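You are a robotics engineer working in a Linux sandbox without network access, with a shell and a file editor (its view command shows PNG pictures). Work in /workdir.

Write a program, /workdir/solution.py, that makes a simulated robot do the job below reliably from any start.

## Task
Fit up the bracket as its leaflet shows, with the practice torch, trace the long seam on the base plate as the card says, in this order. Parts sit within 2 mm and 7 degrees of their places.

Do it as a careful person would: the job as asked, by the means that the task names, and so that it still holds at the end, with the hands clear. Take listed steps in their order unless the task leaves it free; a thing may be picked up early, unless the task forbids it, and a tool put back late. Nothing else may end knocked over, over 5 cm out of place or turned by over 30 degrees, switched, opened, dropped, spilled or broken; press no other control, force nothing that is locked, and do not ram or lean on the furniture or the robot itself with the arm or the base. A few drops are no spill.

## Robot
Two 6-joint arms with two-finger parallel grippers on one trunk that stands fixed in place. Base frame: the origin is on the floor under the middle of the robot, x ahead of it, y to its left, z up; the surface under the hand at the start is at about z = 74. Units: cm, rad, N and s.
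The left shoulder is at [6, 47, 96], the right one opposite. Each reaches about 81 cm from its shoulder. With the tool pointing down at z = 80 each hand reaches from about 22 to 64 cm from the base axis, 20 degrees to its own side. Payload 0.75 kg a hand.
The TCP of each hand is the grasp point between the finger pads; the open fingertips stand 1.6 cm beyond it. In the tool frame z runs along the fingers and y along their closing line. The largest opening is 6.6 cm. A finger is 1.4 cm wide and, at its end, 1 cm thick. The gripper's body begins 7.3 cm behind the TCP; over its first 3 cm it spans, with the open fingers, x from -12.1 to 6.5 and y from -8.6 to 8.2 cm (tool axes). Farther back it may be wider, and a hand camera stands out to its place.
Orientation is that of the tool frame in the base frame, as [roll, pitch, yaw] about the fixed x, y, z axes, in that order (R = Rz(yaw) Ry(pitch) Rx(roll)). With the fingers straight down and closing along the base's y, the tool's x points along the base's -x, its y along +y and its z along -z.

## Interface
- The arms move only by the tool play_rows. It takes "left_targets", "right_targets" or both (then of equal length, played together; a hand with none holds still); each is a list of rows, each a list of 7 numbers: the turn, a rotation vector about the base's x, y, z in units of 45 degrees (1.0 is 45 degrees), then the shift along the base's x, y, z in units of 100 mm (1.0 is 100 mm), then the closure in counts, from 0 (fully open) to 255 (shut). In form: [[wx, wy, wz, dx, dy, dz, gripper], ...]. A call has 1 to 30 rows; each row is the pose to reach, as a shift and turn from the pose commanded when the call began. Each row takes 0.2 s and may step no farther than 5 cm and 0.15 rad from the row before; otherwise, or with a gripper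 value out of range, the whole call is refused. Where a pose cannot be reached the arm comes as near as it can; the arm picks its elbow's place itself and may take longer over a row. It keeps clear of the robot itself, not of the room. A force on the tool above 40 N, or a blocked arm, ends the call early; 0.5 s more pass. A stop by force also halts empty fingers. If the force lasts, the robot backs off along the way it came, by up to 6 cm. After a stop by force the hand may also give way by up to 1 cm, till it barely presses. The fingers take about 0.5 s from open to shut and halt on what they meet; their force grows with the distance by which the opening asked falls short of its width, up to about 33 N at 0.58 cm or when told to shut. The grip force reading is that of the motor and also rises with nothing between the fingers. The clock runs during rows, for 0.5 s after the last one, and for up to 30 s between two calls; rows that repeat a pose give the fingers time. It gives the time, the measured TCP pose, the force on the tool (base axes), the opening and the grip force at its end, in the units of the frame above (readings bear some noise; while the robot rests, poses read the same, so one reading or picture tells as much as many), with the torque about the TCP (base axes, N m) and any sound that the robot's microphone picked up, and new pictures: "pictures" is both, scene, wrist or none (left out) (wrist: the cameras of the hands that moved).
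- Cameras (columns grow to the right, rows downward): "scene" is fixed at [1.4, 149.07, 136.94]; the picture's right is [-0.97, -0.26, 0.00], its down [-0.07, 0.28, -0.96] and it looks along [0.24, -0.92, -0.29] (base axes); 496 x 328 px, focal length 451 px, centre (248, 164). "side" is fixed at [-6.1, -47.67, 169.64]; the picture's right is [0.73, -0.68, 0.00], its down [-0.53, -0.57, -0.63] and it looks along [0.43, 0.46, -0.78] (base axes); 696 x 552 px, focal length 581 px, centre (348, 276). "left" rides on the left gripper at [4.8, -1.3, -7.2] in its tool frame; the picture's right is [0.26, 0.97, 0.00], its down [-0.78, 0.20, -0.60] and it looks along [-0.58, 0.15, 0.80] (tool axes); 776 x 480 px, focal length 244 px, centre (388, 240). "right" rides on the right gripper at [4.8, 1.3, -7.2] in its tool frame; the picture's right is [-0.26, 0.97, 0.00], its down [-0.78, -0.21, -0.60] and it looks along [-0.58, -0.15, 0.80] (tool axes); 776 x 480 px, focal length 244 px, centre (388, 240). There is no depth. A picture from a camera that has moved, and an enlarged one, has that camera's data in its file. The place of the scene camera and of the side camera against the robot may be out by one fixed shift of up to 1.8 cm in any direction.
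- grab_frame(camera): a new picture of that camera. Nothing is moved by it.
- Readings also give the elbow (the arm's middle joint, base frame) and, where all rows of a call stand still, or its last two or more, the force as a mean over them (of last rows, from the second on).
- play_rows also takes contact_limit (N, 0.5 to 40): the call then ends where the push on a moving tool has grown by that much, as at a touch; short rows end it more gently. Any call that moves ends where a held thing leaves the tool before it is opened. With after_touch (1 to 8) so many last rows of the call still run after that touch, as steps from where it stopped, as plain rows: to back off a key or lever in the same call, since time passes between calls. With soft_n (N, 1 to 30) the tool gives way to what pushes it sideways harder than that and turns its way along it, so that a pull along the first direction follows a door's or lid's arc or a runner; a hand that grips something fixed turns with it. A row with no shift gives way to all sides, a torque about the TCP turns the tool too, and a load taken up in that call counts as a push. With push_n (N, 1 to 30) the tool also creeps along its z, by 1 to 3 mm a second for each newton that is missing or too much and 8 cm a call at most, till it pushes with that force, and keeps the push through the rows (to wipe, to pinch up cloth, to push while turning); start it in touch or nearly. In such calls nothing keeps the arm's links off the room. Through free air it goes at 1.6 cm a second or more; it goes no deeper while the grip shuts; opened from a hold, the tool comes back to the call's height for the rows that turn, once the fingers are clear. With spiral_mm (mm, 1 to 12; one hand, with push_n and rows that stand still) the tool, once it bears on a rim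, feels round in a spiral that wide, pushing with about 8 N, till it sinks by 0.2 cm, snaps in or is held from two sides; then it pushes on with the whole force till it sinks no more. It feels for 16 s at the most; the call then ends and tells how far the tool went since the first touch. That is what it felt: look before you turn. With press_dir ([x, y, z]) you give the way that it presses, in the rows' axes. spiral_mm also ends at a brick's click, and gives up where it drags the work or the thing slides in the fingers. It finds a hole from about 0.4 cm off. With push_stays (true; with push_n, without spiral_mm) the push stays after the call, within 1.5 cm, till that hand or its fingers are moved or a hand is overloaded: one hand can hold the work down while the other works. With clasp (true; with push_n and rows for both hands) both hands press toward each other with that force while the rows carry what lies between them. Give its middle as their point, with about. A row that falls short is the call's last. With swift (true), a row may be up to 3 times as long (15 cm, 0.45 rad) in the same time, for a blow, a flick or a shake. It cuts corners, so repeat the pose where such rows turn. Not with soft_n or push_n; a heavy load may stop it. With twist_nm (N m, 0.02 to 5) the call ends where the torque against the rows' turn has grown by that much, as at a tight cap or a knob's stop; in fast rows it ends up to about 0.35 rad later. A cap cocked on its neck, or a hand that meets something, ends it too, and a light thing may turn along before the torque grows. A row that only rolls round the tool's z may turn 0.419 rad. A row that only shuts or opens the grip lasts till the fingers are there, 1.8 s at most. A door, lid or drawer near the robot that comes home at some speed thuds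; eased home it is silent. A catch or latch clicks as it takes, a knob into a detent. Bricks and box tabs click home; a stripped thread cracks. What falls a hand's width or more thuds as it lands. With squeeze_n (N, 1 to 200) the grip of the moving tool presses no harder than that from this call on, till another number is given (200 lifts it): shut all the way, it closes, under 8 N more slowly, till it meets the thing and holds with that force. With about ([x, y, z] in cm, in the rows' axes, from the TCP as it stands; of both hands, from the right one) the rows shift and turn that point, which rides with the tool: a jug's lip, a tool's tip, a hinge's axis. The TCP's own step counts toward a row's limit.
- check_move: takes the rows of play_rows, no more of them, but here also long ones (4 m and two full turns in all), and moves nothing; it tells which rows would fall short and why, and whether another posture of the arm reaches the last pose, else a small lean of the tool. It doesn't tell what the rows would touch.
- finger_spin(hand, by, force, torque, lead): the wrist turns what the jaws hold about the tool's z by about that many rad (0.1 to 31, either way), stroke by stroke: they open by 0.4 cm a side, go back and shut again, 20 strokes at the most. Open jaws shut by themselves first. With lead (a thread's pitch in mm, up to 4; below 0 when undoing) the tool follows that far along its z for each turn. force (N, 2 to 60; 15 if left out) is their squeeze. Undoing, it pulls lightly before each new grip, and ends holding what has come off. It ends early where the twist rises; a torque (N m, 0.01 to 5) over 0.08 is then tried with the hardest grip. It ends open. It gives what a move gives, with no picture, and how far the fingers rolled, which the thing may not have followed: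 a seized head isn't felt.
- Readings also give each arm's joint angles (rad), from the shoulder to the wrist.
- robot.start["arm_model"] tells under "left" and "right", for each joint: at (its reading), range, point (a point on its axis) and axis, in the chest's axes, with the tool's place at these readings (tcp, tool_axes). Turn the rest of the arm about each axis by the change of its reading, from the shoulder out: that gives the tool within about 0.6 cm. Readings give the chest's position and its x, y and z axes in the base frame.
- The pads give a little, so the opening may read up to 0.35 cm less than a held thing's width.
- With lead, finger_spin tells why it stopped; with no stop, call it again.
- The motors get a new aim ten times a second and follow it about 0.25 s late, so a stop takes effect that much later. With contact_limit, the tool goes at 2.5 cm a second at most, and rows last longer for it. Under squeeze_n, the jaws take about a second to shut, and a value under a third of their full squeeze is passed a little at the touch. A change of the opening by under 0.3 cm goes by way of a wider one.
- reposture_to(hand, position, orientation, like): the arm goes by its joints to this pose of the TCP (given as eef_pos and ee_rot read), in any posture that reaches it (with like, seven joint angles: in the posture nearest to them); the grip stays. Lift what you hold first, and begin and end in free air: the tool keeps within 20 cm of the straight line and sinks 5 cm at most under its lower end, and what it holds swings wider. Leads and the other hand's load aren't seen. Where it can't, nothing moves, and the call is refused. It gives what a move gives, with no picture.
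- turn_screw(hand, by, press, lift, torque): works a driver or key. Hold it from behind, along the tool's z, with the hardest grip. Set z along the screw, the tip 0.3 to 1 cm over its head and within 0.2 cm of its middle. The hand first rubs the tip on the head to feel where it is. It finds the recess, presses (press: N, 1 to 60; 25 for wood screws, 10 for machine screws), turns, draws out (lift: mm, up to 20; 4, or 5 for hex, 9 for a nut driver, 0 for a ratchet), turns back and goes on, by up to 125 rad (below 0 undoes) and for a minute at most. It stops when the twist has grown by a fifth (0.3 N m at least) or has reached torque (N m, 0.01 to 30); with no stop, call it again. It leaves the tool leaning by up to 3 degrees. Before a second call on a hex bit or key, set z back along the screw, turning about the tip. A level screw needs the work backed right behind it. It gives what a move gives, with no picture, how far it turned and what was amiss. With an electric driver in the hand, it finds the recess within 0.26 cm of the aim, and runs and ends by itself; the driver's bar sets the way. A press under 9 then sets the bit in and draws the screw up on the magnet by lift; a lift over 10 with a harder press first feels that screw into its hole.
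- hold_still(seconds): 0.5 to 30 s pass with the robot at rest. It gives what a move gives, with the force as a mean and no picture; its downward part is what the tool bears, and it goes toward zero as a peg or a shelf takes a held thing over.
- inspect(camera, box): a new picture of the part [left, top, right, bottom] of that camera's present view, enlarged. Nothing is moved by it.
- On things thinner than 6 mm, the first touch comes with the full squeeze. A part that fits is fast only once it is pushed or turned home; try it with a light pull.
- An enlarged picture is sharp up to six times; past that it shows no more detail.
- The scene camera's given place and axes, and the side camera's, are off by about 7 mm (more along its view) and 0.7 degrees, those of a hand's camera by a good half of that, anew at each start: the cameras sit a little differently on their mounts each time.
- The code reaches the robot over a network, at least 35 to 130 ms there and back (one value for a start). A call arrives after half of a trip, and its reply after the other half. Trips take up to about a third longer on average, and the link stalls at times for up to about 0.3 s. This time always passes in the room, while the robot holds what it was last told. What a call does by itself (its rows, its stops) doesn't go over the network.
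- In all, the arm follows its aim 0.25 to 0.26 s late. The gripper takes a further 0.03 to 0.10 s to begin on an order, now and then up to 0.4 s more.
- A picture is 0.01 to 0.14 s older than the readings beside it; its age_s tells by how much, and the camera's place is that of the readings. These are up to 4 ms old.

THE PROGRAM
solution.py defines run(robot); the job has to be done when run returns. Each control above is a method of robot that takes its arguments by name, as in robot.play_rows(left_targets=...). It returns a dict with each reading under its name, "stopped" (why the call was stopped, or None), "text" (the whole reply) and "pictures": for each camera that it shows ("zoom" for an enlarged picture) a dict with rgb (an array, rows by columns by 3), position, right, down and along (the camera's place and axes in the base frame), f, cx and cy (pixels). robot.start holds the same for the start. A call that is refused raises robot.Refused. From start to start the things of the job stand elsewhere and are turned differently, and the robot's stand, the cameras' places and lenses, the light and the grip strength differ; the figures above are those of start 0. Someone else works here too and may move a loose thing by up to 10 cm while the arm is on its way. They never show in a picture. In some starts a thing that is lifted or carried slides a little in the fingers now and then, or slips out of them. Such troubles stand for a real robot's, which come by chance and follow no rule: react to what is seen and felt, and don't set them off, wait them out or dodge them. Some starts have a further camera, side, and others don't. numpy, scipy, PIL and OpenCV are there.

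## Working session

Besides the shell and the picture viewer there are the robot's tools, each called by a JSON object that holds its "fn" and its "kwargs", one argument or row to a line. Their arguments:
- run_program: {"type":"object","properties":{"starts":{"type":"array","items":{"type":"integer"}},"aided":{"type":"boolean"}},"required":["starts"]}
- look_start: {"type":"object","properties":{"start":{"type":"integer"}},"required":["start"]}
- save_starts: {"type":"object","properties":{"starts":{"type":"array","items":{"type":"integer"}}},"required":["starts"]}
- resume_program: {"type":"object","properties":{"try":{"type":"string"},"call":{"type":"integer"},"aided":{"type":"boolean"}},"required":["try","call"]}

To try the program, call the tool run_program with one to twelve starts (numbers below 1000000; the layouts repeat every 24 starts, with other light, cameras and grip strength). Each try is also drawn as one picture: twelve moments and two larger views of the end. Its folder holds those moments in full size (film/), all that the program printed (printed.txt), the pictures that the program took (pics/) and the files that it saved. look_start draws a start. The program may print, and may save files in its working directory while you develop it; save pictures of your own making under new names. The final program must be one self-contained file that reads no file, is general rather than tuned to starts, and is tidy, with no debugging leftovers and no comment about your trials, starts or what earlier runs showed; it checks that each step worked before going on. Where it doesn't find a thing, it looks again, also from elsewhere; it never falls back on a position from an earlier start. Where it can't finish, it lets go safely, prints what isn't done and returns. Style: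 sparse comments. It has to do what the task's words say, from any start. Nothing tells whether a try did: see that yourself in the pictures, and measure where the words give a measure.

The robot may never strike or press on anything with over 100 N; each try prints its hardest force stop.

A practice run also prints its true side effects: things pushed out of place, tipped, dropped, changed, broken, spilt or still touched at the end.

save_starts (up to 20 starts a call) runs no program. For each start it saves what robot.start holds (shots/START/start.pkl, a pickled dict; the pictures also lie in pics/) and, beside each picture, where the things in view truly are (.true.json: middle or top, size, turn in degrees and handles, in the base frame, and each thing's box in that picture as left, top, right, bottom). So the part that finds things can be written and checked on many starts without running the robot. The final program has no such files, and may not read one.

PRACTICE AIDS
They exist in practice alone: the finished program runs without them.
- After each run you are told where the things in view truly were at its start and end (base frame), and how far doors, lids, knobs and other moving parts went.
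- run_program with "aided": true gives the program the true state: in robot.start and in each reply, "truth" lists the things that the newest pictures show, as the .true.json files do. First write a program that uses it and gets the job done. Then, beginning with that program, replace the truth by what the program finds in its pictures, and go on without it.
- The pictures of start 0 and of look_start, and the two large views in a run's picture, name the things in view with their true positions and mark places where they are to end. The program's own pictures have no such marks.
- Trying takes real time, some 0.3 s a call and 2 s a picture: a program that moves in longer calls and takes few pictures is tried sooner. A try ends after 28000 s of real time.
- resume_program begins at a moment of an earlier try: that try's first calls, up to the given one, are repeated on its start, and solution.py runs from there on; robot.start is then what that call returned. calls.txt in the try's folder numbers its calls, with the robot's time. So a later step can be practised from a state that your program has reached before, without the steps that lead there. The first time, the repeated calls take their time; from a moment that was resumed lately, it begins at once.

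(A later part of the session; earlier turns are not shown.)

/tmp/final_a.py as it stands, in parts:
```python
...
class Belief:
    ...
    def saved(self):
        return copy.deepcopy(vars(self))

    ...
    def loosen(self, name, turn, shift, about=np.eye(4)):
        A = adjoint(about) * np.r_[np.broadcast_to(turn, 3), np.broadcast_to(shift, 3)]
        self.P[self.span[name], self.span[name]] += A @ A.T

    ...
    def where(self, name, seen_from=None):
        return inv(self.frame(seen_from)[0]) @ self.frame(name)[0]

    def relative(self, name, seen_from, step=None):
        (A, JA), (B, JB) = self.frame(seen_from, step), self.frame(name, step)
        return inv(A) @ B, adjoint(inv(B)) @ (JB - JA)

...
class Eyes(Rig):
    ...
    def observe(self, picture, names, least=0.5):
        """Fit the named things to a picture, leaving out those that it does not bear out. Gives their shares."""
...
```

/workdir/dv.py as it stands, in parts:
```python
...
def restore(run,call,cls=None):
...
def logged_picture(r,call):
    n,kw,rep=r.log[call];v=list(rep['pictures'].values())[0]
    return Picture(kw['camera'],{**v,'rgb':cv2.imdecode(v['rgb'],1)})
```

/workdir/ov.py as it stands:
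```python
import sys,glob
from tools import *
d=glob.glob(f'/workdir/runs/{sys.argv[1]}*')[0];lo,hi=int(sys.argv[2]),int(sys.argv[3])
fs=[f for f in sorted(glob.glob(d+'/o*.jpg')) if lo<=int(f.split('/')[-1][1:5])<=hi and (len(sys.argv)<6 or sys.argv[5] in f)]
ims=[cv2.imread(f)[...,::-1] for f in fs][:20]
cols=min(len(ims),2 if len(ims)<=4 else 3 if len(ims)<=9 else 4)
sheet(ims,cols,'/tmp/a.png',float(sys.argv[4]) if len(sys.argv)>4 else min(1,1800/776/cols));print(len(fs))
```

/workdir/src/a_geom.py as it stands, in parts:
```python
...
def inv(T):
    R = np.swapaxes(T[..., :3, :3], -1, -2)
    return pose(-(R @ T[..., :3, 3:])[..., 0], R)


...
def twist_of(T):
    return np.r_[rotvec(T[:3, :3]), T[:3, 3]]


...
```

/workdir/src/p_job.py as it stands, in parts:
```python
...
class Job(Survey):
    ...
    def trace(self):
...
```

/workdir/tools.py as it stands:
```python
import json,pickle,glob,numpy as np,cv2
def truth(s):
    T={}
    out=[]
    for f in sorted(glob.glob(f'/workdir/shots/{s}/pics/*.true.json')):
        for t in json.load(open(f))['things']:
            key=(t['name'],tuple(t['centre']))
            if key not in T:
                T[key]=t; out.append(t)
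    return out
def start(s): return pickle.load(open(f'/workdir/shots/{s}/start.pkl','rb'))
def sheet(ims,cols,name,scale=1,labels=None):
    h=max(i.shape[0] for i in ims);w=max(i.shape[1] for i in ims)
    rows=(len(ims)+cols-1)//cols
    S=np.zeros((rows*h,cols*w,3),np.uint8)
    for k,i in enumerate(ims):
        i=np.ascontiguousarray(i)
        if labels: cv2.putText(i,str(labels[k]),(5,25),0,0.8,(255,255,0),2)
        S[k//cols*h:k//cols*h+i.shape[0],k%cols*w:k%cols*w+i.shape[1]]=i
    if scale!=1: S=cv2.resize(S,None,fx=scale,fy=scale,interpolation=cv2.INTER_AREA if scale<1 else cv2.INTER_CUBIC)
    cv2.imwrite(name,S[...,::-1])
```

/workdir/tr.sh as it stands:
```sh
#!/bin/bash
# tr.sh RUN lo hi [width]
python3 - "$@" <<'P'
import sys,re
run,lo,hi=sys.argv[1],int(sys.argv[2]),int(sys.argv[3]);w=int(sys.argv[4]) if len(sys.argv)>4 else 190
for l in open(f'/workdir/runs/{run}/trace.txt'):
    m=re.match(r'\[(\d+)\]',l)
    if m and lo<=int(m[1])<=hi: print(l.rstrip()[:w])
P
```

```bash
cd /workdir; cat src/m_skills.py | sed -n 1,260p
```

```text
# ---------------------------------------------------------------- handling

PARKED = {'left': np.array([-0.25, -0.45, 1.9, 0, 1.35, 0]), 'right': np.array([0.25, -0.45, 1.9, 0, 1.35, 0])}


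class Hands(Planner):
    def __init__(self, robot):
        super().__init__(robot)
        self.taken, self.placed = set(), {}

    def park(self, hand):
        if abs(self.arms[hand].q - PARKED[hand]).max() > 0.1:
            self.travel(hand, PARKED[hand])

    def reach(self, hand, T):
        """Travel to a pose, the other arm making way if need be."""
        goal, rival = self.joints(hand, T), other(hand)
        if leeway(goal) < -0.1:
            raise Trouble(f'the {hand} hand cannot reach there')
        if not self.held(rival):
            path = self.steps(hand, self.arms[hand].q, goal)
            if self.room(hand, path, self.skin(hand), [(shape, T) for shape, T in self.arm_bulk(rival)], 4, -99).min() < 4:
                self.park(rival)
        self.travel(hand, goal)
        self.check_hold(hand)

    def shape_hand(self, hand, opening):
        """Set the opening of an empty hand, away from all that its fingers could touch."""
        skin = np.vstack([hand_skin(hand, width) for width in np.linspace(self.arms[hand].width, opening, 4)])
        if self.room(hand, self.arms[hand].q[None], skin, self.obstacles(hand)) < 0.5:
            self.park(hand)
        self.grip(hand, opening)

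    def watch(self, hand, points, skip=(), sweep=(), floor=TABLE, stay=True):
        """Bring a free hand to where its camera has a good view of the points, across the other hand's view."""
        arm, middle, count, uniform = self.arms[hand], points.mean(0), 900, self.rng.uniform
        along = unit(middle - SHOULDER[hand]) - uniform(0, 1.2, (count, 1)) ** 2 * EZ
        along = unit(along + self.rng.normal(size=(count, 3)) * 0.6)
        turns = tool_axes(along, np.cross(EZ, along) + self.rng.normal(size=(count, 3)) * 0.4)
        mount = self.where(hand + ' camera', hand)
        ahead = mount[:3, 3] + uniform(15, 40, (count, 1)) * (EZ - uniform(0, 0.4, (count, 1)) * EX)
        q = np.vstack([arm.q] * stay + [self.joints(hand, pose(middle, turns) @ pose(-ahead), 1)])
        q = q[leeway(q) > 0.05]
        q = q[self.room(hand, q, hand_skin(hand, MOST_OPEN), self.obstacles(hand) + list(sweep), 5, floor) > 3.5]
        eyes = self.true_pose(hand, q) @ mount
        local, sight = apply(inv(eyes), points), middle - eyes[:, :3, 3]
        seen = self.lenses[hand].shows(local, 15)
        for shape, T in hand_bulk(hand, inv(mount), arm.width)[1:]:
            seen[seen] = ~hidden(local[seen], shape, T, 0)
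        for (k, point), (shape, T) in itertools.product(enumerate(points), self.obstacles(hand, skip)):
            seen[:, k] &= ~hidden(eyes[:, :3, 3] - point, shape, shifted(T, -point), -0.05)
        crossing = norm(np.cross(unit(sight), unit(middle - self.where(other(hand) + ' camera')[:3, 3])), axis=1)
        change = norm(unit(sight) - unit(middle - self.where(hand + ' camera')[:3, 3]), axis=1)
        merit = seen.mean(1) ** 2 * (0.5 + crossing) / (norm(sight, axis=1) + 14)
        merit *= 1 - 0.25 * (q != arm.q).any(1) if stay else ramp(change, 0, 0.6)
        for best in q[np.argsort(-merit)[:3]]:
            if (best == arm.q).all():
                return
            path = self.route(hand, best)
            if path is not None:
                self.play(hand, path)
                return

    def outline(self, name):
        skin = SKINS.get(kind_of(name), shape_of(name).corners)
        return apply(self.where(name), skin[::len(skin) // 30 + 1])

    def study(self, name, cameras):
        """Look at a thing and what is round it. Gives the best share of its edges that was seen."""
        shares = [self.take_in(picture).get(name) for picture in self.close_ups(cameras, self.outline(name), 4)]
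        return max([share for share in shares if share is not None], default=None)

    def sweep(self, hand, tools):
        return [part for q in self.joints(hand, tools) for part in self.arm_bulk(hand, q=q)]

    def confirm(self, name, hand, tools):
        """Before a hand goes on to these poses, see that a thing is still there. The other hand helps out of a poor view."""
        share = self.study(name, [hand])
        if share is None or 0.3 < share < 0.5:
            self.watch(other(hand), self.outline(name), [name], self.sweep(hand, tools))
            share = self.study(name, [other(hand), 'side'])
        if (share or 0) < 0.5:
            self.lose(name)
        self.check_others()

    def loose_things(self):
        return [name for name in self.things if name not in FIXTURES and self.belief.parent[name] in (None, 'board')]

    def check_others(self):
        """Call for a look round where a loose part did not show in its place: once, unless it proves to have moved."""
        for name in self.loose_things():
            if self.shown.get(name, 1) < 0.22 and name not in self.queried:
                self.queried.add(name)
                raise Lost(f'the {name} may have been moved')

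    def check_lean(self, name, pictures):
        """A plate at its slots stands upright, leans well over or rides on its tabs. Gives its share of each picture."""
        T = now = self.belief.local[name] @ spun(EX, -np.arcsin(self.belief.local[name][2, 1]))
        if name in self.placed:
            T = self.placed[name].pose
        differs = abs(twist_of(inv(T) @ now) * [0, 8, 8, 1, 1, 1.5]).max() > 0.3
        self.belief.put(name, self.belief.parent[name], T, 0.012, 0.05 if name in self.placed else 0.1)
        shares = self.hunt(name, [T, now] if differs else [T], pictures, [name], -1)
        leaning, riding = T @ spun(EX, [-0.42, -0.28, -0.15, 0.15, 0.28, 0.42]), [shifted(T, SEATS[name].depth * EZ)]
        for starts, turn, shift, margin in ((leaning, [0.05, 0, 0], 0.04, 0.2), (riding, 0.03, [0.25, 0.15, 0.1], 0.1)):
            if any(0 < share < 0.62 for share in shares):
                before = self.belief.saved()
                self.belief.loosen(name, turn, shift)
                better = self.hunt(name, starts, pictures, [name], sum(shares) + margin)
                if better:
                    shares = better
                else:
                    self.belief.restore(before)
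        return shares

    def ground(self, name):
        """A loose thing rests on what is under it and does not sink into that. A plate that is nearly level is level."""
        if name in FIXTURES or self.belief.parent[name]:
            return
        up = self.where(name)[:3, :3] @ RESTS[kind_of(name)][0, 2, :3]
        rise = np.ptp(apply(self.where(name), shape_of(name).corners)[:, :2] @ up[:2])
        if name in ('base', *PLATES) and rise < 0.35 < abs(up[2]):
            self.belief.loosen(name, 0.02, 0)
            self.belief.measure(self.belief.frame(name)[1][:2], np.cross(up, EZ * up[2])[:2], 0.002)
        for attempt in range(3):
            T, J = self.belief.frame(name)
            points = apply(T, SKINS[kind_of(name)])
            gaps, raised = distances(np.stack([points, points + 0.1 * EZ]), self.scenery([name]), 1)
            lowest = np.where(raised - gaps > 0.09, gaps, np.inf).argmin()
            if -0.6 < gaps[lowest] < (-0.04 if attempt else 0.7):
                self.belief.loosen(name, 0, gaps[lowest] / 2 * EZ, pose(R=T[:3, :3].T))
                self.belief.measure((adjoint(pose(-points[lowest])) @ J)[5:], -gaps[[lowest]], 0.04)

    def allow_slip(self, name, turn, shift):
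        """A held thing may turn and slide in the plane of the pads. A plate that is held by its faces hardly tilts."""
        hand = self.belief.parent[name]
        tilt = 0.03 if self.arms[hand].width < 0.7 else 0.15
        self.belief.loosen(name, turn * np.array([tilt, 1, tilt]), shift * np.array([1, 0.1, 1]), self.where(hand, name))

    def far_slides(self, name, pictures, count=30000):
        """Of all ways that a held thing can sit between the fingers, those that the pictures suggest."""
        hand, shape = self.belief.parent[name], shape_of(name)
        pinched = self.rng.choice(apply(self.where(name, hand), SKINS[kind_of(name)]), count) * [1, 0, 1]
        depths, turns = self.rng.uniform(-6, 1, (count, 1)), self.rng.uniform(-np.pi, np.pi, count)
        slides = pose(depths * EZ) @ spun(EY, turns) @ pose(-pinched)
        places, views = self.where(hand) @ slides @ self.where(name, hand), [self.clues(picture, name) for picture in pictures]
        merits = sum(view.edged(shape, places, 0.6, self.rng) * view.painted(shape, places, 0.6) for view in views)
        return slides[distinct(places, merits, shape.corners[::3], 1.5, 12)]

    def find_in_hand(self, name, cameras, points=None):
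        """See how a held thing sits, and hunt for it where it has slid. Gives each camera's share of it."""
        hand = self.belief.parent[name]
        pictures = self.close_ups(cameras, self.outline(name) if points is None else points, 4)
        # A hand sees a plate that it pinches only edge on, so there the other cameras have the first word.
        edge_on = self.arms[hand].width < 0.7 and len(pictures) > 1
        self.allow_slip(name, 0.02, 0.2 if edge_on else 0.08)
        in_turn = sorted(pictures, key=lambda picture: edge_on and picture.camera == hand)
        shares = {picture.camera: self.take_in(picture).get(name) for picture in in_turn}
        pictures = [picture for picture in pictures if shares[picture.camera] is not None]
        shares = {picture.camera: shares[picture.camera] for picture in pictures}
        if min(shares.values(), default=1) < 0.45 + 0.1 * edge_on or max(shares.values(), default=1) < 0.55:
            before = self.belief.saved()
            self.allow_slip(name, 0.12, 0.4)
            slides = nudge(self.rng.normal(size=(24, 6)) * [0, 0.4, 0, 0.8, 0, 0.8] * np.linspace(0, 1, 24)[:, None] ** 0.5)
            if len(shares) > 1 and max(shares.values()) < 0.5:
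                slides = np.concatenate([slides, self.far_slides(name, pictures)])
            bar = max(sum(shares.values()) + 0.25 - 0.1 * edge_on, 0.6 * len(shares))
            found = self.hunt(name, slides @ self.where(name, hand), pictures[::-1], [name], bar)
            note('hunted', name, shares, found)
            if found:
                return dict(zip(shares, found[::-1]))
            self.belief.restore(before)
            if max(shares.values()) < 0.5:
                raise Lost(f'the {name} is not seen in the hand')
        return shares

    def close_on(self, name, hand, grasp, place):
        """Shut a hand on a thing, as if that were at the place. Gives how the thing then sits in the hand."""
        giver, like = self.belief.parent[name], inv(self.where(name)) @ place

        def goal():
            return self.where(name) @ like @ grasp.pose

        def approach(back, step, **options):
            self.slide(hand, backed(goal(), back), step, **options)
            if gap(self.where(hand), backed(goal(), back))[0] > 0.7:
                self.slide(hand, backed(goal()))
                raise Trouble(f'the {hand} hand touched something on its way to the {name}')

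        self.shape_hand(hand, grasp.opening)
        self.reach(hand, backed(goal()))
        if giver in HANDS:
            if self.find_in_hand(name, [giver, hand]).get(hand, 1) < 0.45:
                raise Trouble(f'the {hand} hand does not make out the {name}')
        else:
            self.belief.loosen(name, [0, 0, 0.01], [0.1, 0.1, 0.02], pose(R=self.where(name)[:3, :3].T))
            self.confirm(name, hand, goal()[None])
        back = self.clear_at(name, like @ grasp.pose)
        approach(back, 1.0)
        self.study(name, [hand, giver])
        self.settle(hand, backed(goal(), back), tolerance=0.15)
        approach(0, 0.5, contact_limit=18)
        self.settle(hand, goal(), tolerance=0.1, upright=0.7)
        if giver is None:
            self.touch_down(hand, name)
        off = twist_of(inv(self.where(hand)) @ goal()) * [0, 1, 0, 1, 0, 1]
        if abs(self.grip(hand, 0) - grasp.width + 0.1) > 0.35:
            self.let_go(hand, grasp.opening)
            if giver in HANDS:
                raise Trouble(f'the {hand} hand missed the {name}')
            self.lose(name)
        return nudge(off) @ inv(grasp.pose)

    def pick(self, name, hand, grasp, run):
        """Take a thing from where it rests, or from the other hand."""
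        giver = self.belief.parent[name]
        in_hand = self.close_on(name, hand, grasp, run[0])
        self.taken.add(name)
        self.placed.pop(name, None)
        drag = (run[-1] - run[0])[:3, 3] * [1, 1, 0]
        if norm(drag) > 1:
            self.slide(hand, shifted(self.where(hand), drag + 0.3 * EZ), 0.5)
        self.belief.put(name, hand, in_hand, [0.006, 0.04, 0.006], [0.15, 0.015, 0.15])
        if giver in HANDS:
            self.steady(hand)
            self.let_go(giver, self.arms[giver].width + 1.6)
        else:
            self.slide(hand, shifted(self.where(hand), LIFT * EZ), 0.6)
        self.check_hold(hand)
        self.find_in_hand(name, [hand, giver])
        if giver is None and name in LOOKALIKES:
            pictures = self.close_ups([hand, other(hand), 'side'], self.outline(name), 3)
            self.hunt(name, self.belief.local[name] @ LOOKALIKES[name], pictures, [name], 0, 1)

    def straighten(self, name, place):
        """Set a leaning plate upright, by shutting the fingers on it where it should stand."""
        grasps = grasps_of(name)
        grasps = Grasp(*(values[grasps.width < 1] for values in grasps._replace(opening=grasps.opening + 2.2)))
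        costs = np.array([self.fits(hand, name, grasps, place[None, None])[0] for hand in HANDS]) + grasps.cost / 3
        h, j = np.unravel_index(costs.argmin(), costs.shape)
        if np.isfinite(costs[h, j]):
            self.close_on(name, HANDS[h], Grasp(*(values[j] for values in grasps)), place)
            self.let_go(HANDS[h], grasps.opening[j])
            self.belief.put(name, 'base', self.where(None, 'base') @ place, 0.02, 0.08)
            self.check_plates(HANDS[h])

    def check_plates(self, hand):
        """See whether the plates that stand in the base plate have come to lean."""
        plates = [name for name in PLATES if name in self.things and self.belief.parent[name] == 'base']
        if plates:
            pictures = self.close_ups([other(hand), 'side', hand], np.vstack([self.outline(name) for name in plates]), 2)
            for picture in pictures:
                self.take_in(picture)
            for name in plates:
                self.check_lean(name, pictures)

    def clear_at(self, name, tool):
        """How far behind a grasp the fingertips are clear of the thing."""
```

```bash
cd /workdir; cat > /tmp/x1.py <<'P'
import sys; sys.path.insert(0,'/workdir')
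import dv
from dv import *
dv.note=lambda *a:None
for run,call in (('043_start138',395),('043_start138',444)):
    r=restore(run,call-1)
    print([ (i,r.log[i][0],r.log[i][1].get('camera')) for i in range(call-2,call+2)])
    pic=logged_picture(r,call)
    hand='right'
    sp=r.belief.span[hand]
    T0=r.where(hand).copy()
    Tc,J=r.belief.relative('end',hand)
    print('hand sd',np.sqrt(np.diag(r.belief.P[sp,sp])).round(3),'rel sd',np.sqrt(np.diag(J@r.belief.P@J.T)).round(3))
    s=r.belief.saved()
    print(r.observe(pic,r.things)); print('  moved',twist_of(inv(T0)@r.where(hand)).round(3))
    for k in range(4):
        r.belief.restore(s); r.belief.loosen(hand,0.01*k,0.15*k)
        f=r.observe(pic,r.things)
        print(k,{a:round(float(b),2) for a,b in f.items()},twist_of(inv(T0)@r.where(hand)).round(3))
P
python3 /tmp/x1.py
```

```text
[(393, 'play_rows', None), (394, 'play_rows', None), (395, 'inspect', 'right'), (396, 'play_rows', None)]
hand sd [0.01 0.   0.   0.15 0.2  0.17] rel sd [0.   0.01 0.01 0.13 0.06 0.12]
{'jig': np.float64(0.08851009123644593), 'card': np.float64(0.2051412040367271), 'leaflet': np.float64(0.35328318708414663), 'board': np.float64(0.24519607389594875), 'base': np.float64(0.130988672850428), 'web': np.float64(0.21470406877054135), 'end': np.float64(0.10331252538398498), 'gusset': np.float64(0.3699465970269489), 'torch': np.float64(0.03180905908844309), 'pin 1': np.float64(0.05355805894503727)}
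  moved [0. 0. 0. 0. 0. 0.]
0 {'jig': 0.08, 'card': 0.2, 'leaflet': 0.36, 'board': 0.24, 'base': 0.13, 'web': 0.22, 'end': 0.11, 'gusset': 0.37, 'torch': 0.03, 'pin 1': 0.05} [0. 0. 0. 0. 0. 0.]
1 {'jig': 0.09, 'card': 0.22, 'leaflet': 0.4, 'board': 0.31, 'base': 0.13, 'web': 0.22, 'end': 0.11, 'gusset': 0.45, 'torch': 0.04, 'pin 1': 0.03} [0. 0. 0. 0. 0. 0.]
2 {'jig': 0.09, 'card': 0.25, 'leaflet': 0.4, 'board': 0.32, 'base': 0.15, 'web': 0.23, 'end': 0.14, 'gusset': 0.51, 'torch': 0.03, 'pin 1': 0.06} [-0.04 -0.01 -0.01 -0.16  0.31  0.47]
3 {'jig': 0.08, 'card': 0.22, 'leaflet': 0.43, 'board': 0.32, 'base': 0.14, 'web': 0.24, 'end': 0.14, 'gusset': 0.51, 'torch': 0.03, 'pin 1': 0.06} [-0.06 -0.02  0.05 -0.33  0.38  0.66]
[(442, 'play_rows', None), (443, 'play_rows', None), (444, 'inspect', 'right'), (445, 'play_rows', None)]
hand sd [0.   0.   0.   0.18 0.2  0.14] rel sd [0.01 0.01 0.01 0.09 0.09 0.08]
{'jig': np.float64(0.11035363744143292), 'leaflet': np.float64(0.24450993929954778), 'board': np.float64(0.28611182388380463), 'base': np.float64(0.09023740795501803), 'gusset': np.float64(0.0983941445079883), 'pin 0': np.float64(0.03797878772764333), 'end': np.float64(0.16656788220429145)}
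  moved [0. 0. 0. 0. 0. 0.]
0 {'jig': 0.11, 'leaflet': 0.28, 'board': 0.28, 'base': 0.09, 'gusset': 0.1, 'pin 0': 0.04, 'end': 0.16} [0. 0. 0. 0. 0. 0.]
1 {'jig': 0.13, 'leaflet': 0.39, 'board': 0.3, 'base': 0.09, 'gusset': 0.1, 'pin 0': 0.04, 'end': 0.16} [0. 0. 0. 0. 0. 0.]
2 {'jig': 0.15, 'leaflet': 0.2, 'board': 0.25, 'base': 0.19, 'gusset': 0.18, 'pin 0': 0.03, 'end': 0.27} [0. 0. 0. 0. 0. 0.]
3 {'jig': 0.1, 'leaflet': 0.23, 'board': 0.32, 'base': 0.16, 'gusset': 0.26, 'pin 0': 0.04, 'end': 0.26, 'web': 0.1} [0. 0. 0. 0. 0. 0.]
```

```bash
cd /workdir; cat > /tmp/x2.py <<'P'
import glob,re,numpy as np
rows=[]
for d in sorted(glob.glob('/workdir/runs/04[013]_*')):
    for l in open(d+'/trace.txt'):
        m=re.match(r'\[(\d+)\] see (left|right) x([\d.]+) (.*)',l)
        if m:
            f={a:float(b) for a,b,c in re.findall(r'([a-z]+(?: \d)?):([\d.]+)/([\d.]+)',m[4]) if not a.startswith('pin') and 'finger' not in a}
            if len(f)>=2: rows.append((d.split('/')[-1],int(m[1]),m[2],f))
print(len(rows))
for d,c,h,f in rows:
    v=np.array(list(f.values()))
    if v.mean()<0.58 and v.max()>=0.5: print(d,c,h,round(v.mean(),2),f)
P
python3 /tmp/x2.py | cut -c1-200 | head -90
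```

```text
2211
040_start115 764 right 0.4 {'jig': 0.35, 'card': 0.86, 'leaflet': 0.76, 'board': 0.32, 'web': 0.14, 'end': 0.33, 'gusset': 0.16, 'base': 0.29}
043_start138 80 right 0.29 {'jig': 0.27, 'card': 0.76, 'leaflet': 0.08, 'board': 0.44, 'base': 0.42, 'web': 0.13, 'end': 0.2, 'gusset': 0.02}
043_start138 84 right 0.3 {'jig': 0.28, 'card': 0.71, 'leaflet': 0.15, 'board': 0.24, 'base': 0.54, 'web': 0.09, 'end': 0.27, 'gusset': 0.12}
043_start138 89 right 0.4 {'jig': 0.38, 'card': 0.67, 'leaflet': 0.17, 'board': 0.23, 'base': 0.54, 'end': 0.39}
043_start138 94 right 0.36 {'jig': 0.37, 'card': 0.69, 'leaflet': 0.24, 'board': 0.2, 'base': 0.6, 'web': 0.12, 'end': 0.3}
043_start138 108 right 0.51 {'jig': 0.43, 'card': 0.75, 'leaflet': 0.59, 'board': 0.49, 'rest': 0.28}
043_start138 111 right 0.3 {'jig': 0.36, 'board': 0.12, 'rest': 0.17, 'base': 0.69, 'torch': 0.15}
043_start138 114 right 0.5 {'jig': 0.5, 'leaflet': 0.86, 'board': 0.18, 'base': 0.71, 'torch': 0.24}
043_start138 120 right 0.34 {'jig': 0.18, 'card': 0.67, 'leaflet': 0.19, 'rest': 0.12, 'base': 0.53}
043_start138 132 right 0.47 {'jig': 0.37, 'card': 0.75, 'leaflet': 0.56, 'board': 0.39, 'rest': 0.26}
043_start138 135 right 0.3 {'jig': 0.33, 'board': 0.14, 'rest': 0.18, 'base': 0.72, 'torch': 0.14}
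043_start138 138 right 0.49 {'jig': 0.44, 'leaflet': 0.86, 'board': 0.18, 'base': 0.73, 'torch': 0.23}
043_start138 144 right 0.33 {'jig': 0.18, 'card': 0.67, 'leaflet': 0.18, 'rest': 0.1, 'base': 0.52}
043_start138 167 right 0.56 {'jig': 0.46, 'leaflet': 0.96, 'board': 0.71, 'base': 0.58, 'web': 0.65, 'end': 0.41, 'gusset': 0.14}
043_start138 188 right 0.54 {'jig': 0.37, 'leaflet': 0.99, 'board': 0.74, 'base': 0.51, 'web': 0.61, 'end': 0.04}
043_start138 202 right 0.52 {'jig': 0.43, 'card': 0.72, 'leaflet': 0.62, 'board': 0.52, 'rest': 0.29}
043_start138 205 right 0.32 {'jig': 0.41, 'board': 0.14, 'rest': 0.2, 'base': 0.71, 'torch': 0.16}
043_start138 214 right 0.33 {'jig': 0.3, 'card': 0.64, 'leaflet': 0.16, 'rest': 0.08, 'base': 0.45}
043_start138 395 right 0.45 {'jig': 0.54, 'leaflet': 0.82, 'board': 0.33, 'base': 0.72, 'web': 0.78, 'end': 0.19, 'gusset': 0.11, 'torch': 0.14}
043_start138 404 right 0.51 {'jig': 0.44, 'card': 0.73, 'leaflet': 0.6, 'board': 0.5, 'rest': 0.28}
043_start138 407 right 0.31 {'jig': 0.41, 'board': 0.13, 'rest': 0.19, 'base': 0.67, 'torch': 0.15}
043_start138 410 right 0.46 {'jig': 0.3, 'card': 0.58, 'leaflet': 0.72, 'rest': 0.08, 'base': 0.53, 'web': 0.58}
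043_start138 413 right 0.28 {'jig': 0.3, 'card': 0.6, 'leaflet': 0.16, 'rest': 0.09, 'base': 0.41, 'web': 0.13}
043_start138 444 right 0.48 {'jig': 0.56, 'leaflet': 0.88, 'board': 0.32, 'base': 0.73, 'web': 0.8, 'gusset': 0.16, 'torch': 0.17, 'end': 0.2}
043_start138 453 right 0.52 {'jig': 0.42, 'card': 0.72, 'leaflet': 0.6, 'board': 0.55, 'rest': 0.3}
043_start138 456 right 0.32 {'jig': 0.42, 'board': 0.12, 'rest': 0.2, 'base': 0.72, 'torch': 0.15}
043_start138 465 right 0.26 {'jig': 0.3, 'card': 0.58, 'leaflet': 0.15, 'rest': 0.09, 'base': 0.32, 'web': 0.09}
043_start138 482 right 0.51 {'jig': 0.41, 'card': 0.71, 'leaflet': 0.61, 'board': 0.52, 'rest': 0.29}
043_start138 485 right 0.36 {'jig': 0.43, 'board': 0.11, 'rest': 0.2, 'base': 0.65, 'torch': 0.14, 'end': 0.61}
043_start138 494 right 0.27 {'jig': 0.3, 'card': 0.59, 'leaflet': 0.14, 'rest': 0.09, 'base': 0.4, 'web': 0.11}
043_start138 497 right 0.43 {'jig': 0.32, 'card': 0.57, 'base': 0.48, 'web': 0.53, 'end': 0.25}
043_start138 514 right 0.52 {'jig': 0.45, 'card': 0.7, 'leaflet': 0.62, 'board': 0.54, 'rest': 0.29}
043_start138 517 right 0.33 {'jig': 0.47, 'board': 0.15, 'rest': 0.22, 'base': 0.66, 'torch': 0.13}
043_start138 526 right 0.27 {'jig': 0.29, 'card': 0.59, 'leaflet': 0.15, 'rest': 0.08, 'base': 0.41, 'web': 0.11}
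043_start138 540 right 0.51 {'jig': 0.43, 'card': 0.68, 'leaflet': 0.6, 'board': 0.53, 'rest': 0.3}
043_start138 543 right 0.33 {'jig': 0.44, 'board': 0.13, 'rest': 0.22, 'base': 0.63, 'torch': 0.13, 'end': 0.43}
043_start138 552 right 0.28 {'jig': 0.29, 'card': 0.58, 'leaflet': 0.17, 'rest': 0.08, 'base': 0.41, 'web': 0.15}
043_start138 555 right 0.54 {'jig': 0.29, 'leaflet': 0.68, 'base': 0.47, 'web': 0.53, 'end': 0.72}
043_start138 560 right 0.51 {'jig': 0.43, 'card': 0.69, 'leaflet': 0.61, 'board': 0.53, 'rest': 0.28}
043_start138 563 right 0.34 {'jig': 0.46, 'board': 0.13, 'rest': 0.22, 'base': 0.64, 'torch': 0.11, 'end': 0.5}
043_start138 572 right 0.28 {'jig': 0.31, 'card': 0.62, 'leaflet': 0.17, 'rest': 0.08, 'base': 0.41, 'web': 0.12}
043_start138 575 right 0.44 {'jig': 0.33, 'leaflet': 0.63, 'base': 0.5, 'web': 0.48, 'end': 0.28}
043_start138 589 right 0.51 {'jig': 0.42, 'card': 0.68, 'leaflet': 0.61, 'board': 0.54, 'rest': 0.28}
043_start138 592 right 0.35 {'jig': 0.45, 'board': 0.1, 'rest': 0.23, 'base': 0.63, 'torch': 0.13, 'end': 0.58}
043_start138 598 right 0.29 {'jig': 0.51, 'rest': 0.21, 'torch': 0.14}
043_start138 601 right 0.27 {'jig': 0.29, 'card': 0.62, 'leaflet': 0.16, 'rest': 0.08, 'base': 0.4, 'web': 0.09}
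043_start138 604 right 0.5 {'jig': 0.32, 'card': 0.51, 'base': 0.51, 'web': 0.53, 'end': 0.64}
043_start138 609 right 0.51 {'jig': 0.45, 'card': 0.65, 'leaflet': 0.63, 'board': 0.51, 'rest': 0.29}
043_start138 612 right 0.37 {'jig': 0.45, 'board': 0.13, 'rest': 0.23, 'base': 0.61, 'torch': 0.14, 'end': 0.68}
043_start138 621 right 0.27 {'jig': 0.3, 'card': 0.58, 'leaflet': 0.16, 'rest': 0.08, 'base': 0.4, 'web': 0.11}
043_start138 624 right 0.49 {'jig': 0.29, 'card': 0.52, 'base': 0.5, 'web': 0.48, 'end': 0.66}
```

```bash
cd /workdir; ./tr.sh 043_start138 0 100 | grep -v "fine\|hunt" | cut -c1-190 | head -120
```

```text
[2] travel left [ 23.71   8.49 114.28] tilt 24 q[-1.28  0.04  1.31  0.3   1.49 -0.52]
[4] see left x1.0 left finger -1:0.88/0.28 left finger 1:0.93/0.27
[4] see left x2.7 left finger -1:0.90/0.02 left finger 1:0.97/0.02
[6] travel right [ 23.9  -18.42 114.29] tilt 21 q[ 1.18 -0.2   1.57 -0.3   1.56  0.67]
[8] see right x1.0 right finger -1:0.95/1.36 right finger 1:0.98/1.37
[8] see right x2.5 right finger -1:0.96/0.02 right finger 1:0.98/0.03
[9] travel left [ 23.75   8.7  114.21] tilt 24 q[-1.28  0.03  1.32  0.3   1.49 -0.52]
[10] travel right [ 24.9  -18.23 113.1 ] tilt 21 q[ 1.16 -0.19  1.59 -0.29  1.52  0.66]
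[13] search jig [([55.0, -0.0], 0.39), ([55.0, 5.0], 0.37), ([54.0, 6.0], 0.26), ([56.0, -7.0], 0.23), ([58.0, 0.0], 0.22)]
[17] see right x3.4 jig:0.41/0.00
[17] see left x3.2 jig:0.84/8.19
[17] see side x4.0 jig:0.91/1.89
[17] see scene x2.1 jig:0.74/2.81
[17] trial jig [57.05  5.15 74.  ] [-0. -0.  1.] [0.91 0.84 0.74 0.41] True
[17] see left x1.0 jig:0.75/0.02
[17] see right x1.0 jig:0.52/1.59
[17] see side x1.0 jig:0.80/0.02
[17] search card [([76.0, -25.0], 0.38), ([74.0, -25.0], 0.19), ([77.0, -13.0], 0.18), ([77.0, -35.0], 0.15), ([81.0, 2.0], 0.1)]
[20] see left x4.2 card:0.90/1.01
[20] see right x3.6 card:0.68/0.57
[20] see side x3.4 card:0.90/0.07
[20] trial card [ 75.5  -25.23  74.  ] [-0. -0.  1.] [0.9  0.9  0.68] True
[20] search leaflet [([86.0, 28.0], 0.43), ([86.0, 17.0], 0.26), ([86.0, 25.0], 0.23), ([87.0, 38.0], 0.22), ([87.0, -69.0], 0.21)]
[23] see left x2.6 leaflet:0.89/0.96
[23] see right x3.5 leaflet:0.61/1.51
[23] see side x3.1 leaflet:0.69/0.23
[23] trial leaflet [85.33 26.78 74.01] [-0. -0.  1.] [0.89 0.69 0.61] True
[23] search board [([55.0, 33.0], 0.3), ([49.0, 34.0], 0.19), ([53.0, 38.0], 0.19), ([58.0, 37.0], 0.18), ([72.0, -20.0], 0.18)]
[26] see left x2.0 board:0.85/0.39
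[26] see right x3.4 board:0.49/0.00
[26] see side x4.0 board:0.81/0.12
[26] trial board [54.82 33.03 73.99] [ 0. -0.  1.] [0.85 0.81 0.49] True
[26] search rest [([42.0, -19.0], 0.37), ([42.0, -16.0], 0.24), ([43.0, -18.0], 0.17), ([32.0, -20.0], 0.14), ([38.0, -19.0], 0.14)]
[29] see left x4.9 rest:0.70/0.13
[29] see right x4.0 rest:0.15/0.00
[29] see side x6.0 rest:0.71/0.12
[29] trial rest [ 42.09 -19.4   74.  ] [-0. -0.  1.] [0.71 0.7  0.15] True
[31] see right x3.8 base:0.56/0.87
[31] see side x5.1 base:0.93/0.16
[31] trial base [45.08 33.79 76.62] [0. 0. 1.] [0.93 0.56] True
[31] see right x3.8 base:0.47/0.00
[31] see side x5.1 base:0.63/0.02
[31] trial base [45.35 33.68 76.69] [-0.01 -0.    1.  ] [0.63 0.47] True
[31] see right x3.8 base:0.53/0.87
[31] see side x5.1 base:0.70/0.17
[31] trial base [45.07 33.8  76.61] [ 0.  0. -1.] [0.7  0.53] True
[31] see right x3.8 base:0.50/0.00
[31] see side x5.1 base:0.71/0.02
[31] trial base [45.35 33.67 76.69] [-0.  0. -1.] [0.71 0.5 ] True
[34] trial web [66.51 32.44 75.04] [ 0. -0.  1.] [0.9  0.86] False
[37] trial end [56.3  29.92 75.1 ] [-0. -0.  1.] [0.91 0.79] False
[37] trial end [56.29 29.88 75.78] [0. 0. 1.] [0.5  0.39] True
[40] trial gusset [56.26 36.35 75.11] [ 0. -0.  1.] [0.87 0.7 ] False
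[40] trial gusset [56.21 36.31 75.18] [ 0.   -0.15  0.99] [0.31 0.3 ] False
[40] search torch [([35.0, -11.0], 0.28), ([35.0, -11.0], 0.26), ([34.0, -10.0], 0.19), ([49.0, -55.0], 0.17), ([49.0, -61.0], 0.17)]
[43] see left x2.9 torch:0.83/0.06
[43] see right x2.9 torch:0.15/0.00
[43] see side x4.4 torch:0.83/0.06
[43] trial torch [ 34.57 -10.82  76.97] [0.01 0.22 0.98] [0.83 0.83 0.15] True
[43] see left x2.9 torch:0.83/0.98
[43] see right x2.9 torch:0.16/0.00
[43] see side x4.4 torch:0.83/0.06
[43] trial torch [ 34.57 -10.82  76.96] [0.01 0.22 0.98] [0.83 0.83 0.16] True
[43] see left x2.9 torch:0.82/1.13
[43] see right x2.9 torch:0.15/0.00
[43] see side x4.4 torch:0.83/0.07
[43] trial torch [ 34.56 -10.82  76.97] [0.   0.22 0.98] [0.83 0.82 0.15] True
[43] search pin 0 [([63.0, 30.0], 0.4), ([63.0, 30.0], 0.3), ([43.0, 16.0], 0.29), ([44.0, 16.0], 0.29), ([42.0, 16.0], 0.28)]
[46] see left x6.0 pin 0:0.88/0.15
[46] see right x6.0
[46] see side x6.0 pin 0:0.60/0.17
[46] trial pin 0 [63.15 29.38 77.06] [-0.05 -0.07  1.  ] [0.88 0.6 ] True
[46] see left x6.0 pin 0:0.57/0.22
[46] see right x6.0
[46] see side x6.0 pin 0:0.47/0.00
[46] trial pin 0 [63.1  29.67 79.21] [-0.05 -0.03 -1.  ] [0.57 0.47] False
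[46] search pin 1 [([43.0, 16.0], 0.29), ([44.0, 16.0], 0.28), ([43.0, 16.0], 0.28), ([20.0, -58.0], 0.26), ([21.0, -59.0], 0.24)]
[49] see left x6.0 pin 1:0.82/0.60
[49] see right x6.0 pin 1:0.02/0.00
[49] see side x6.0
[49] trial pin 1 [42.64 16.03 75.41] [0.   0.02 1.  ] [0.82 0.02] False
[49] see left x6.0 pin 1:0.83/0.12
[49] see right x6.0 pin 1:0.02/0.00
[49] see side x6.0
[49] trial pin 1 [42.49 15.99 75.67] [-0.01  0.03  1.  ] [0.83 0.02] True
[49] see left x6.0 pin 1:0.60/0.38
[49] see right x6.0 pin 1:0.09/0.00
[49] see side x6.0
[49] trial pin 1 [41.82 15.85 76.8 ] [-0.89 -0.06 -0.46] [0.6  0.09] False
[49] see left x6.0 pin 1:0.83/1.01
[49] see right x6.0 pin 1:0.02/0.00
[49] see side x6.0
[49] trial pin 1 [42.4  15.97 75.83] [-0.01  0.04  1.  ] [0.83 0.02] True
[50] see left x6.0 pin 1:0.31/0.00
[50] trial pin 1 [ 19.74 -57.96  74.89] [-1.   -0.05  0.  ] [0.31] False
[50] see left x6.0 pin 1:0.33/0.00
[50] trial pin 1 [ 19.81 -57.83  74.9 ] [-0.48  0.86  0.16] [0.33] False
[50] see left x6.0 pin 1:0.32/0.00
[50] trial pin 1 [ 19.75 -56.49  75.86] [-1.    0.07 -0.  ] [0.32] False
[50] see left x6.0 pin 1:0.31/0.00
[50] trial pin 1 [ 19.74 -59.14  74.89] [-0.99 -0.15 -0.04] [0.31] False
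[51] see left x6.0 pin 1:0.29/0.00
[51] trial pin 1 [ 21.41 -58.76  75.7 ] [-0.44  0.89  0.13] [0.29] False
[51] see left x6.0 pin 1:0.28/0.00
[51] trial pin 1 [ 22.17 -59.58  75.05] [-0.99 -0.13  0.04] [0.28] True
[51] see left x6.0 pin 1:0.27/0.00
[51] trial pin 1 [ 21.72 -58.39  74.89] [-0.99 -0.11 -0.  ] [0.27] True
[51] see left x6.0 pin 1:0.28/0.00
[51] trial pin 1 [ 22.02 -59.11  75.38] [-0.99  0.1   0.13] [0.28] True
[51] missing ['pin 1'] []
[52] watch left dist 18
[54] watch right dist 24
[57] see left x1.0 jig:0.75/0.60 card:0.80/0.92 leaflet:0.94/0.87 board:0.92/0.52 rest:0.62/0.59
[57] see right x1.0 jig:0.55/2.18 leaflet:0.99/3.02 board:0.68/3.12
[57] see side x1.0 jig:0.77/0.05 card:0.92/0.07 leaflet:0.72/0.04 board:0.85/0.04 rest:0.72/0.06
[57] search pin 1 [([42.0, 16.0], 0.48), ([42.0, 17.0], 0.36), ([43.0, 15.0], 0.34), ([43.0, 18.0], 0.33), ([43.0, 17.0], 0.31)]
[60] see left x3.2 pin 1:0.77/0.32
[60] see right x4.1 pin 1:0.08/0.00
[60] see side x6.0 pin 1:0.85/0.25
[60] trial pin 1 [42.39 16.24 76.01] [0.01 0.01 1.  ] [0.85 0.77 0.08] True
```

```bash
cd /workdir; cat src/p_job.py | sed -n 120,218p; cat src/y_dev.py | sed -n 1,132p
```

```text
        pins, holes = [name for name in PARTS if kind_of(name) == 'pin'], list(PIN_SEATS)
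        for name, seat in itertools.product(list(pins), PIN_SEATS):
            if self.height_in(name, seat) < 2:
                if not self.seated(name):
                    return self.press(name)
                pins.remove(name)
                holes = [hole for hole in holes if hole is not seat]
        costs = np.array([[self.plan(name, self.where('base') @ seat_runs(name, seat))[1] for seat in holes]
                          for name in pins]).clip(max=99)
        i, j = np.unravel_index((1.01 * costs + costs[::-1, ::-1]).argmin(), costs.shape)
        self.make_way(pins[i])
        self.seat(pins[i], holes[j])

    def undone(self):
        steps = [name for name in ORDER if name not in self.things or not self.seated(name)]
        return steps + ['seam'] * (not self.traced)

    def next_step(self):
        step = self.undone()[0]
        note('STEP', step)
        self.traced = False
        for name in filter(None, map(self.held, HANDS)):
            if kind_of(name) != {'seam': 'torch'}.get(step, kind_of(step)):
                self.put_down(name)
        if step == 'seam':
            home = None if self.belief.parent['torch'] in HANDS else self.where('torch')
            self.trace()
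            self.traced = True
            self.put_down('torch', home)
        elif kind_of(step) == 'pin':
            self.fit_pin()
        else:
            if step in PLATES and self.height_in(step, SEATS[step]) < 0.3:
                self.straighten(step, self.where('base') @ SEATS[step].pose)
            if not self.seated(step):
                self.make_way(step)
                self.seat(step, SEATS[step])

    def draw_back(self):
        """After a mishap: take both hands back from what they are near."""
        for hand, arm in self.arms.items():
            if self.room(hand, arm.q[None], self.skin(hand), self.obstacles(hand)) < 1:
                with contextlib.suppress(*self.mishaps):
                    self.slide(hand, shifted(self.where(hand), LIFT * EZ) if self.held(hand) else backed(self.where(hand)), 0.5)

    def empty_hands(self):
        for name in filter(None, map(self.held, HANDS)):
            self.put_down(name)

    def work(self):
        troubles = []
        for _ in range(30):
            try:
                self.survey()
                if not self.undone() and not any(map(self.held, HANDS)):
                    return self.check_bead()
                if troubles[-2:] == troubles[-1:] * 2 != []:
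                    self.empty_hands()
                for _ in range(10):
                    if self.undone():
                        self.next_step()
                self.empty_hands()
            except self.mishaps as trouble:
                note('TROUBLE', repr(trouble))
                troubles.append(str(trouble))
                if troubles[-5:] == troubles[-1:] * 5 and not isinstance(trouble, Lost):
                    raise
                self.draw_back()

    def set_down(self, hand):
        """Lower what a hand holds onto whatever is under it, and let go."""
        name, drop = self.held(hand), apply(self.where(hand), self.skin(hand))[:, 2].min() - TABLE
        self.slide(hand, shifted(self.where(hand), -drop * EZ), 0.5, contact_limit=12)
        self.forget(name)
        self.let_go(hand, self.arms[hand].width + 1.6)

    def leave(self):
        """Lay down what the hands still hold, and take them away."""
        with contextlib.suppress(*self.mishaps):
            self.empty_hands()
        for hand in HANDS:
            with contextlib.suppress(*self.mishaps):
                if self.held(hand):
                    self.set_down(hand)
                self.park(hand)


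def run(robot):
    job = Job(robot)
    try:
        for hand in HANDS:
            job.go_to_lookout(hand, *LOOKOUTS[0][hand])
            job.calibrate(hand)
        job.work()
    except job.mishaps as trouble:
        print('Stopped:', trouble)
    job.leave()
    if job.undone():
        print('Not done:', ', '.join(job.undone()))


# ================================================================ DEV ONLY
import pickle, time, traceback, sys
np.set_printoptions(precision=2, suppress=True, linewidth=200)


class Recorder:
    def __init__(self, robot):
        self.robot, self.start, self.Refused, self.log = robot, robot.start, robot.Refused, [('start', {}, self.slim(robot.start))]
        self.truth = robot.start.get('truth')
        self.last = robot.start

    def slim(self, r):
        r = dict(r)
        r['pictures'] = {k: {**v, 'rgb': cv2.imencode('.jpg', v['rgb'], [cv2.IMWRITE_JPEG_QUALITY, 97, cv2.IMWRITE_JPEG_SAMPLING_FACTOR, cv2.IMWRITE_JPEG_SAMPLING_FACTOR_444])[1]} for k, v in (r.get('pictures') or {}).items()}
        return r

    def __getattr__(self, name):
        def call(**kw):
            r = getattr(self.robot, name)(**kw)
            self.log.append((name, kw, self.slim(r)))
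            if r.get('truth'): self.truth = r['truth']
            if 'clock' in r and 'left_eef_pos' in r: self.last = r
            for k in r.get('text', '').split('\n'):
                if any(w in k for w in ('click', 'thud', 'sound', 'hear', 'crack')): note('SOUND', k)
            if r.get('stopped'): note('STOP', r['stopped'][:150])
            return r
        return call


REC = None
TRACE = []
def note(*a):
    TRACE.append(' '.join([f'[{len(REC.log) - 1 if REC else 0}]'] + [str(x) for x in a]))


def overlay(rig, picture, names, found):
    im = picture.rgb.copy()
    im = (255 * (im / 255) ** 0.7).astype('u1')
    screens = rig.screens(picture.camera)
    for n in names:
        shape = FINGERS[int(n.split()[-1])][0] if 'finger' in n else shape_of(n)
        T = rig.where(n, picture.camera + ' camera')
        m = edges_in_view(picture, shape, T, [b for k, b in screens if k != n], 400)
        col = (0, 255, 0) if found.get(n, 0) >= 0.5 else (255, 0, 255)
        for u in picture.pixels(apply(T, m[:, :3])): cv2.circle(im, tuple(int(round(a * 16)) for a in u), 12, col, -1, cv2.LINE_AA, 4)
    cv2.putText(im, f'{len(REC.log) - 1} {picture.camera} ' + ' '.join(f'{k}:{v:.2f}' for k, v in found.items()), (4, 16), 0, 0.5, (255, 255, 0), 1, cv2.LINE_AA)
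    cv2.imwrite(f'o{len(REC.log) - 1:04d}_{picture.camera}.jpg', im[..., ::-1])


_observe = Eyes.observe
def observe(self, picture, names, *a, **k):
    before = {n: self.where(n, picture.camera + ' camera') for n in names}
    found = _observe(self, picture, names, *a, **k)
    if sys._getframe(2).f_code.co_name == 'hunt': return found
    note('see', picture.camera, f'x{picture.f / self.lenses[picture.camera].f:.1f}', ' '.join(
        f"{n}:{v:.2f}/{gap(before[n], self.where(n, picture.camera + ' camera'))[0]:.2f}" for n, v in found.items()))
    overlay(self, picture, names, found)
    return found
Eyes.observe = observe


def harness(robot, body):
    global REC
    REC = Recorder(robot)
    t = time.process_time()
    try:
        body(REC)
    except Exception:
        note(traceback.format_exc()); print(traceback.format_exc()[-150:])
    note('cpu', round(time.process_time() - t))
    open('trace.txt', 'w').write('\n'.join(TRACE) + '\n')
    pickle.dump(REC.log, open('log.pkl', 'wb'))
    pickle.dump(STATES, open('states.pkl', 'wb'))


JIGS = [(51,-17),(55,-20),(53,-9),(46,-3),(51,-22),(53,-16),(51.5,-19.2),(52,-13),(50,-16),(57,-17),(51.9,-19),(49,-19),(54,-21),(51,-19),(57,-4),(50,-9),(57,-24),(47,-15),(56,6),(52,-13),(58,-21),(47,-18),(51.5,-19),(52,-20)]


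def traced(cls, name, describe):
    inner = getattr(cls, name)
    def outer(self, *a, **k):
        t = time.process_time()
        result = inner(self, *a, **k)
        note(name, describe(self, result, *a, **k), f'({time.process_time() - t:.1f}s)' if time.process_time() - t > 1 else '')
        return result
    setattr(cls, name, outer)


def tilt_of(T): return round(np.degrees(np.arccos(-T[2, 2])))
traced(Planner, 'plan', lambda s, r, n, *a: f'{n} {r[1]:.1f} {r[0].action} {r[0].hand} w{r[0].grasp.width:.1f} c{r[0].grasp.cost:.1f} z{r[0].grasp.pose[:3, 2]} p{r[0].grasp.pose[:3, 3]}')
traced(Rig, 'travel', lambda s, r, h, q: f'{h} {s.where(h)[:3, 3]} tilt {tilt_of(s.where(h))} q{q}')
traced(Eyes, 'hunt', lambda s, r, f, st, p, n, *b: f'{f} {n} {r and np.array(r)} {s.belief.local[f][:3, 2]}')
traced(Rig, 'settle', lambda s, r, h, *a, **k: f'{h} left {r:.3f}')
traced(Rig, 'grip', lambda s, r, h, o, **k: f'{h} {o:.1f} -> {r} F{s.arms[h].force}')
traced(Rig, 'slide', lambda s, r, h, T, *a, **k: f'{h} miss {s.where(h)[:3, 3] - T[:3, 3]} F{s.arms[h].force} ')
traced(Hands, 'watch', lambda s, r, h, p, *a, **k: f"{h} dist {norm(s.where(h + ' camera')[:3, 3] - p.mean(0)):.0f}")


_play = Rig.play
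def play(self, hand, path, *a, **k):
    q, b = self.arms[hand].q, self.arms[hand].bias
    r = _play(self, hand, path, *a, **k)
    if 0: note('  play', hand, 'want', ((path[-1] - q) * 1e3).round(1), 'got', ((self.arms[hand].q - q) * 1e3).round(1), 'bias', (b * 1e3).round(1))
    return r
Rig.play = play
def resumed(robot, run, call):
    import glob
    d = glob.glob(f'/workdir/runs/{run}')[0]; L = pickle.load(open(d + '/log.pkl', 'rb')); S = pickle.load(open(d + '/states.pkl', 'rb'))
    robot.start = dict(L[0][2]); robot.start['pictures'] = {k: {**v, 'rgb': cv2.imdecode(v['rgb'], 1)} for k, v in robot.start['pictures'].items()}
    robot.log[:] = L[:call + 1]
    r = Job(robot); s = S[call]
    r.belief.__dict__.update(s['belief']); r.belief.P = r.belief.P.astype(float); r.things = s['things']
    for h in HANDS: r.arms[h].__dict__.update(s['arms'][h])
    r.__dict__.update(s.get('rest', {}))
    r.placed = {n: Seat(*v) for n, v in r.placed.items()}
    return r


STATES = {}
_take = Rig.take_readings
def snapshot(rig):
    import copy
    STATES[len(REC.log) - 1] = copy.deepcopy(dict(belief={**rig.belief.__dict__, 'P': rig.belief.P.astype('f4')}, arms={h: a.__dict__ for h, a in rig.arms.items()}, things=rig.things, rest={k: {n: tuple(s) for n, s in v.items()} if k == 'placed' else v for k, v in rig.__dict__.items() if k not in ('robot', 'belief', 'arms', 'where', 'lenses', 'things', 'rng', 'mishaps')}))
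def snapped(cls, name):
    inner = getattr(cls, name)
    def outer(self, *a, **k):
        snapshot(self)
        return inner(self, *a, **k)
    setattr(cls, name, outer)
snapped(Planner, 'plan'); snapped(Rig, 'route'); snapped(Eyes, 'observe')
```

```bash
cd /workdir; ls runs/043_start138/ | head -30; python3 ov.py 043_start138 8 29 0.6 right
```

```text
calls.txt
film
film.png
log.pkl
o0004_left.jpg
o0008_right.jpg
o0017_left.jpg
o0017_right.jpg
o0017_scene.jpg
o0017_side.jpg
o0020_left.jpg
o0020_right.jpg
o0020_side.jpg
o0023_left.jpg
o0023_right.jpg
o0023_side.jpg
o0026_left.jpg
o0026_right.jpg
o0026_side.jpg
o0029_left.jpg
o0029_right.jpg
o0029_side.jpg
o0031_right.jpg
o0031_side.jpg
o0043_left.jpg
o0043_right.jpg
o0043_side.jpg
o0046_left.jpg
o0046_right.jpg
o0046_side.jpg
6
```

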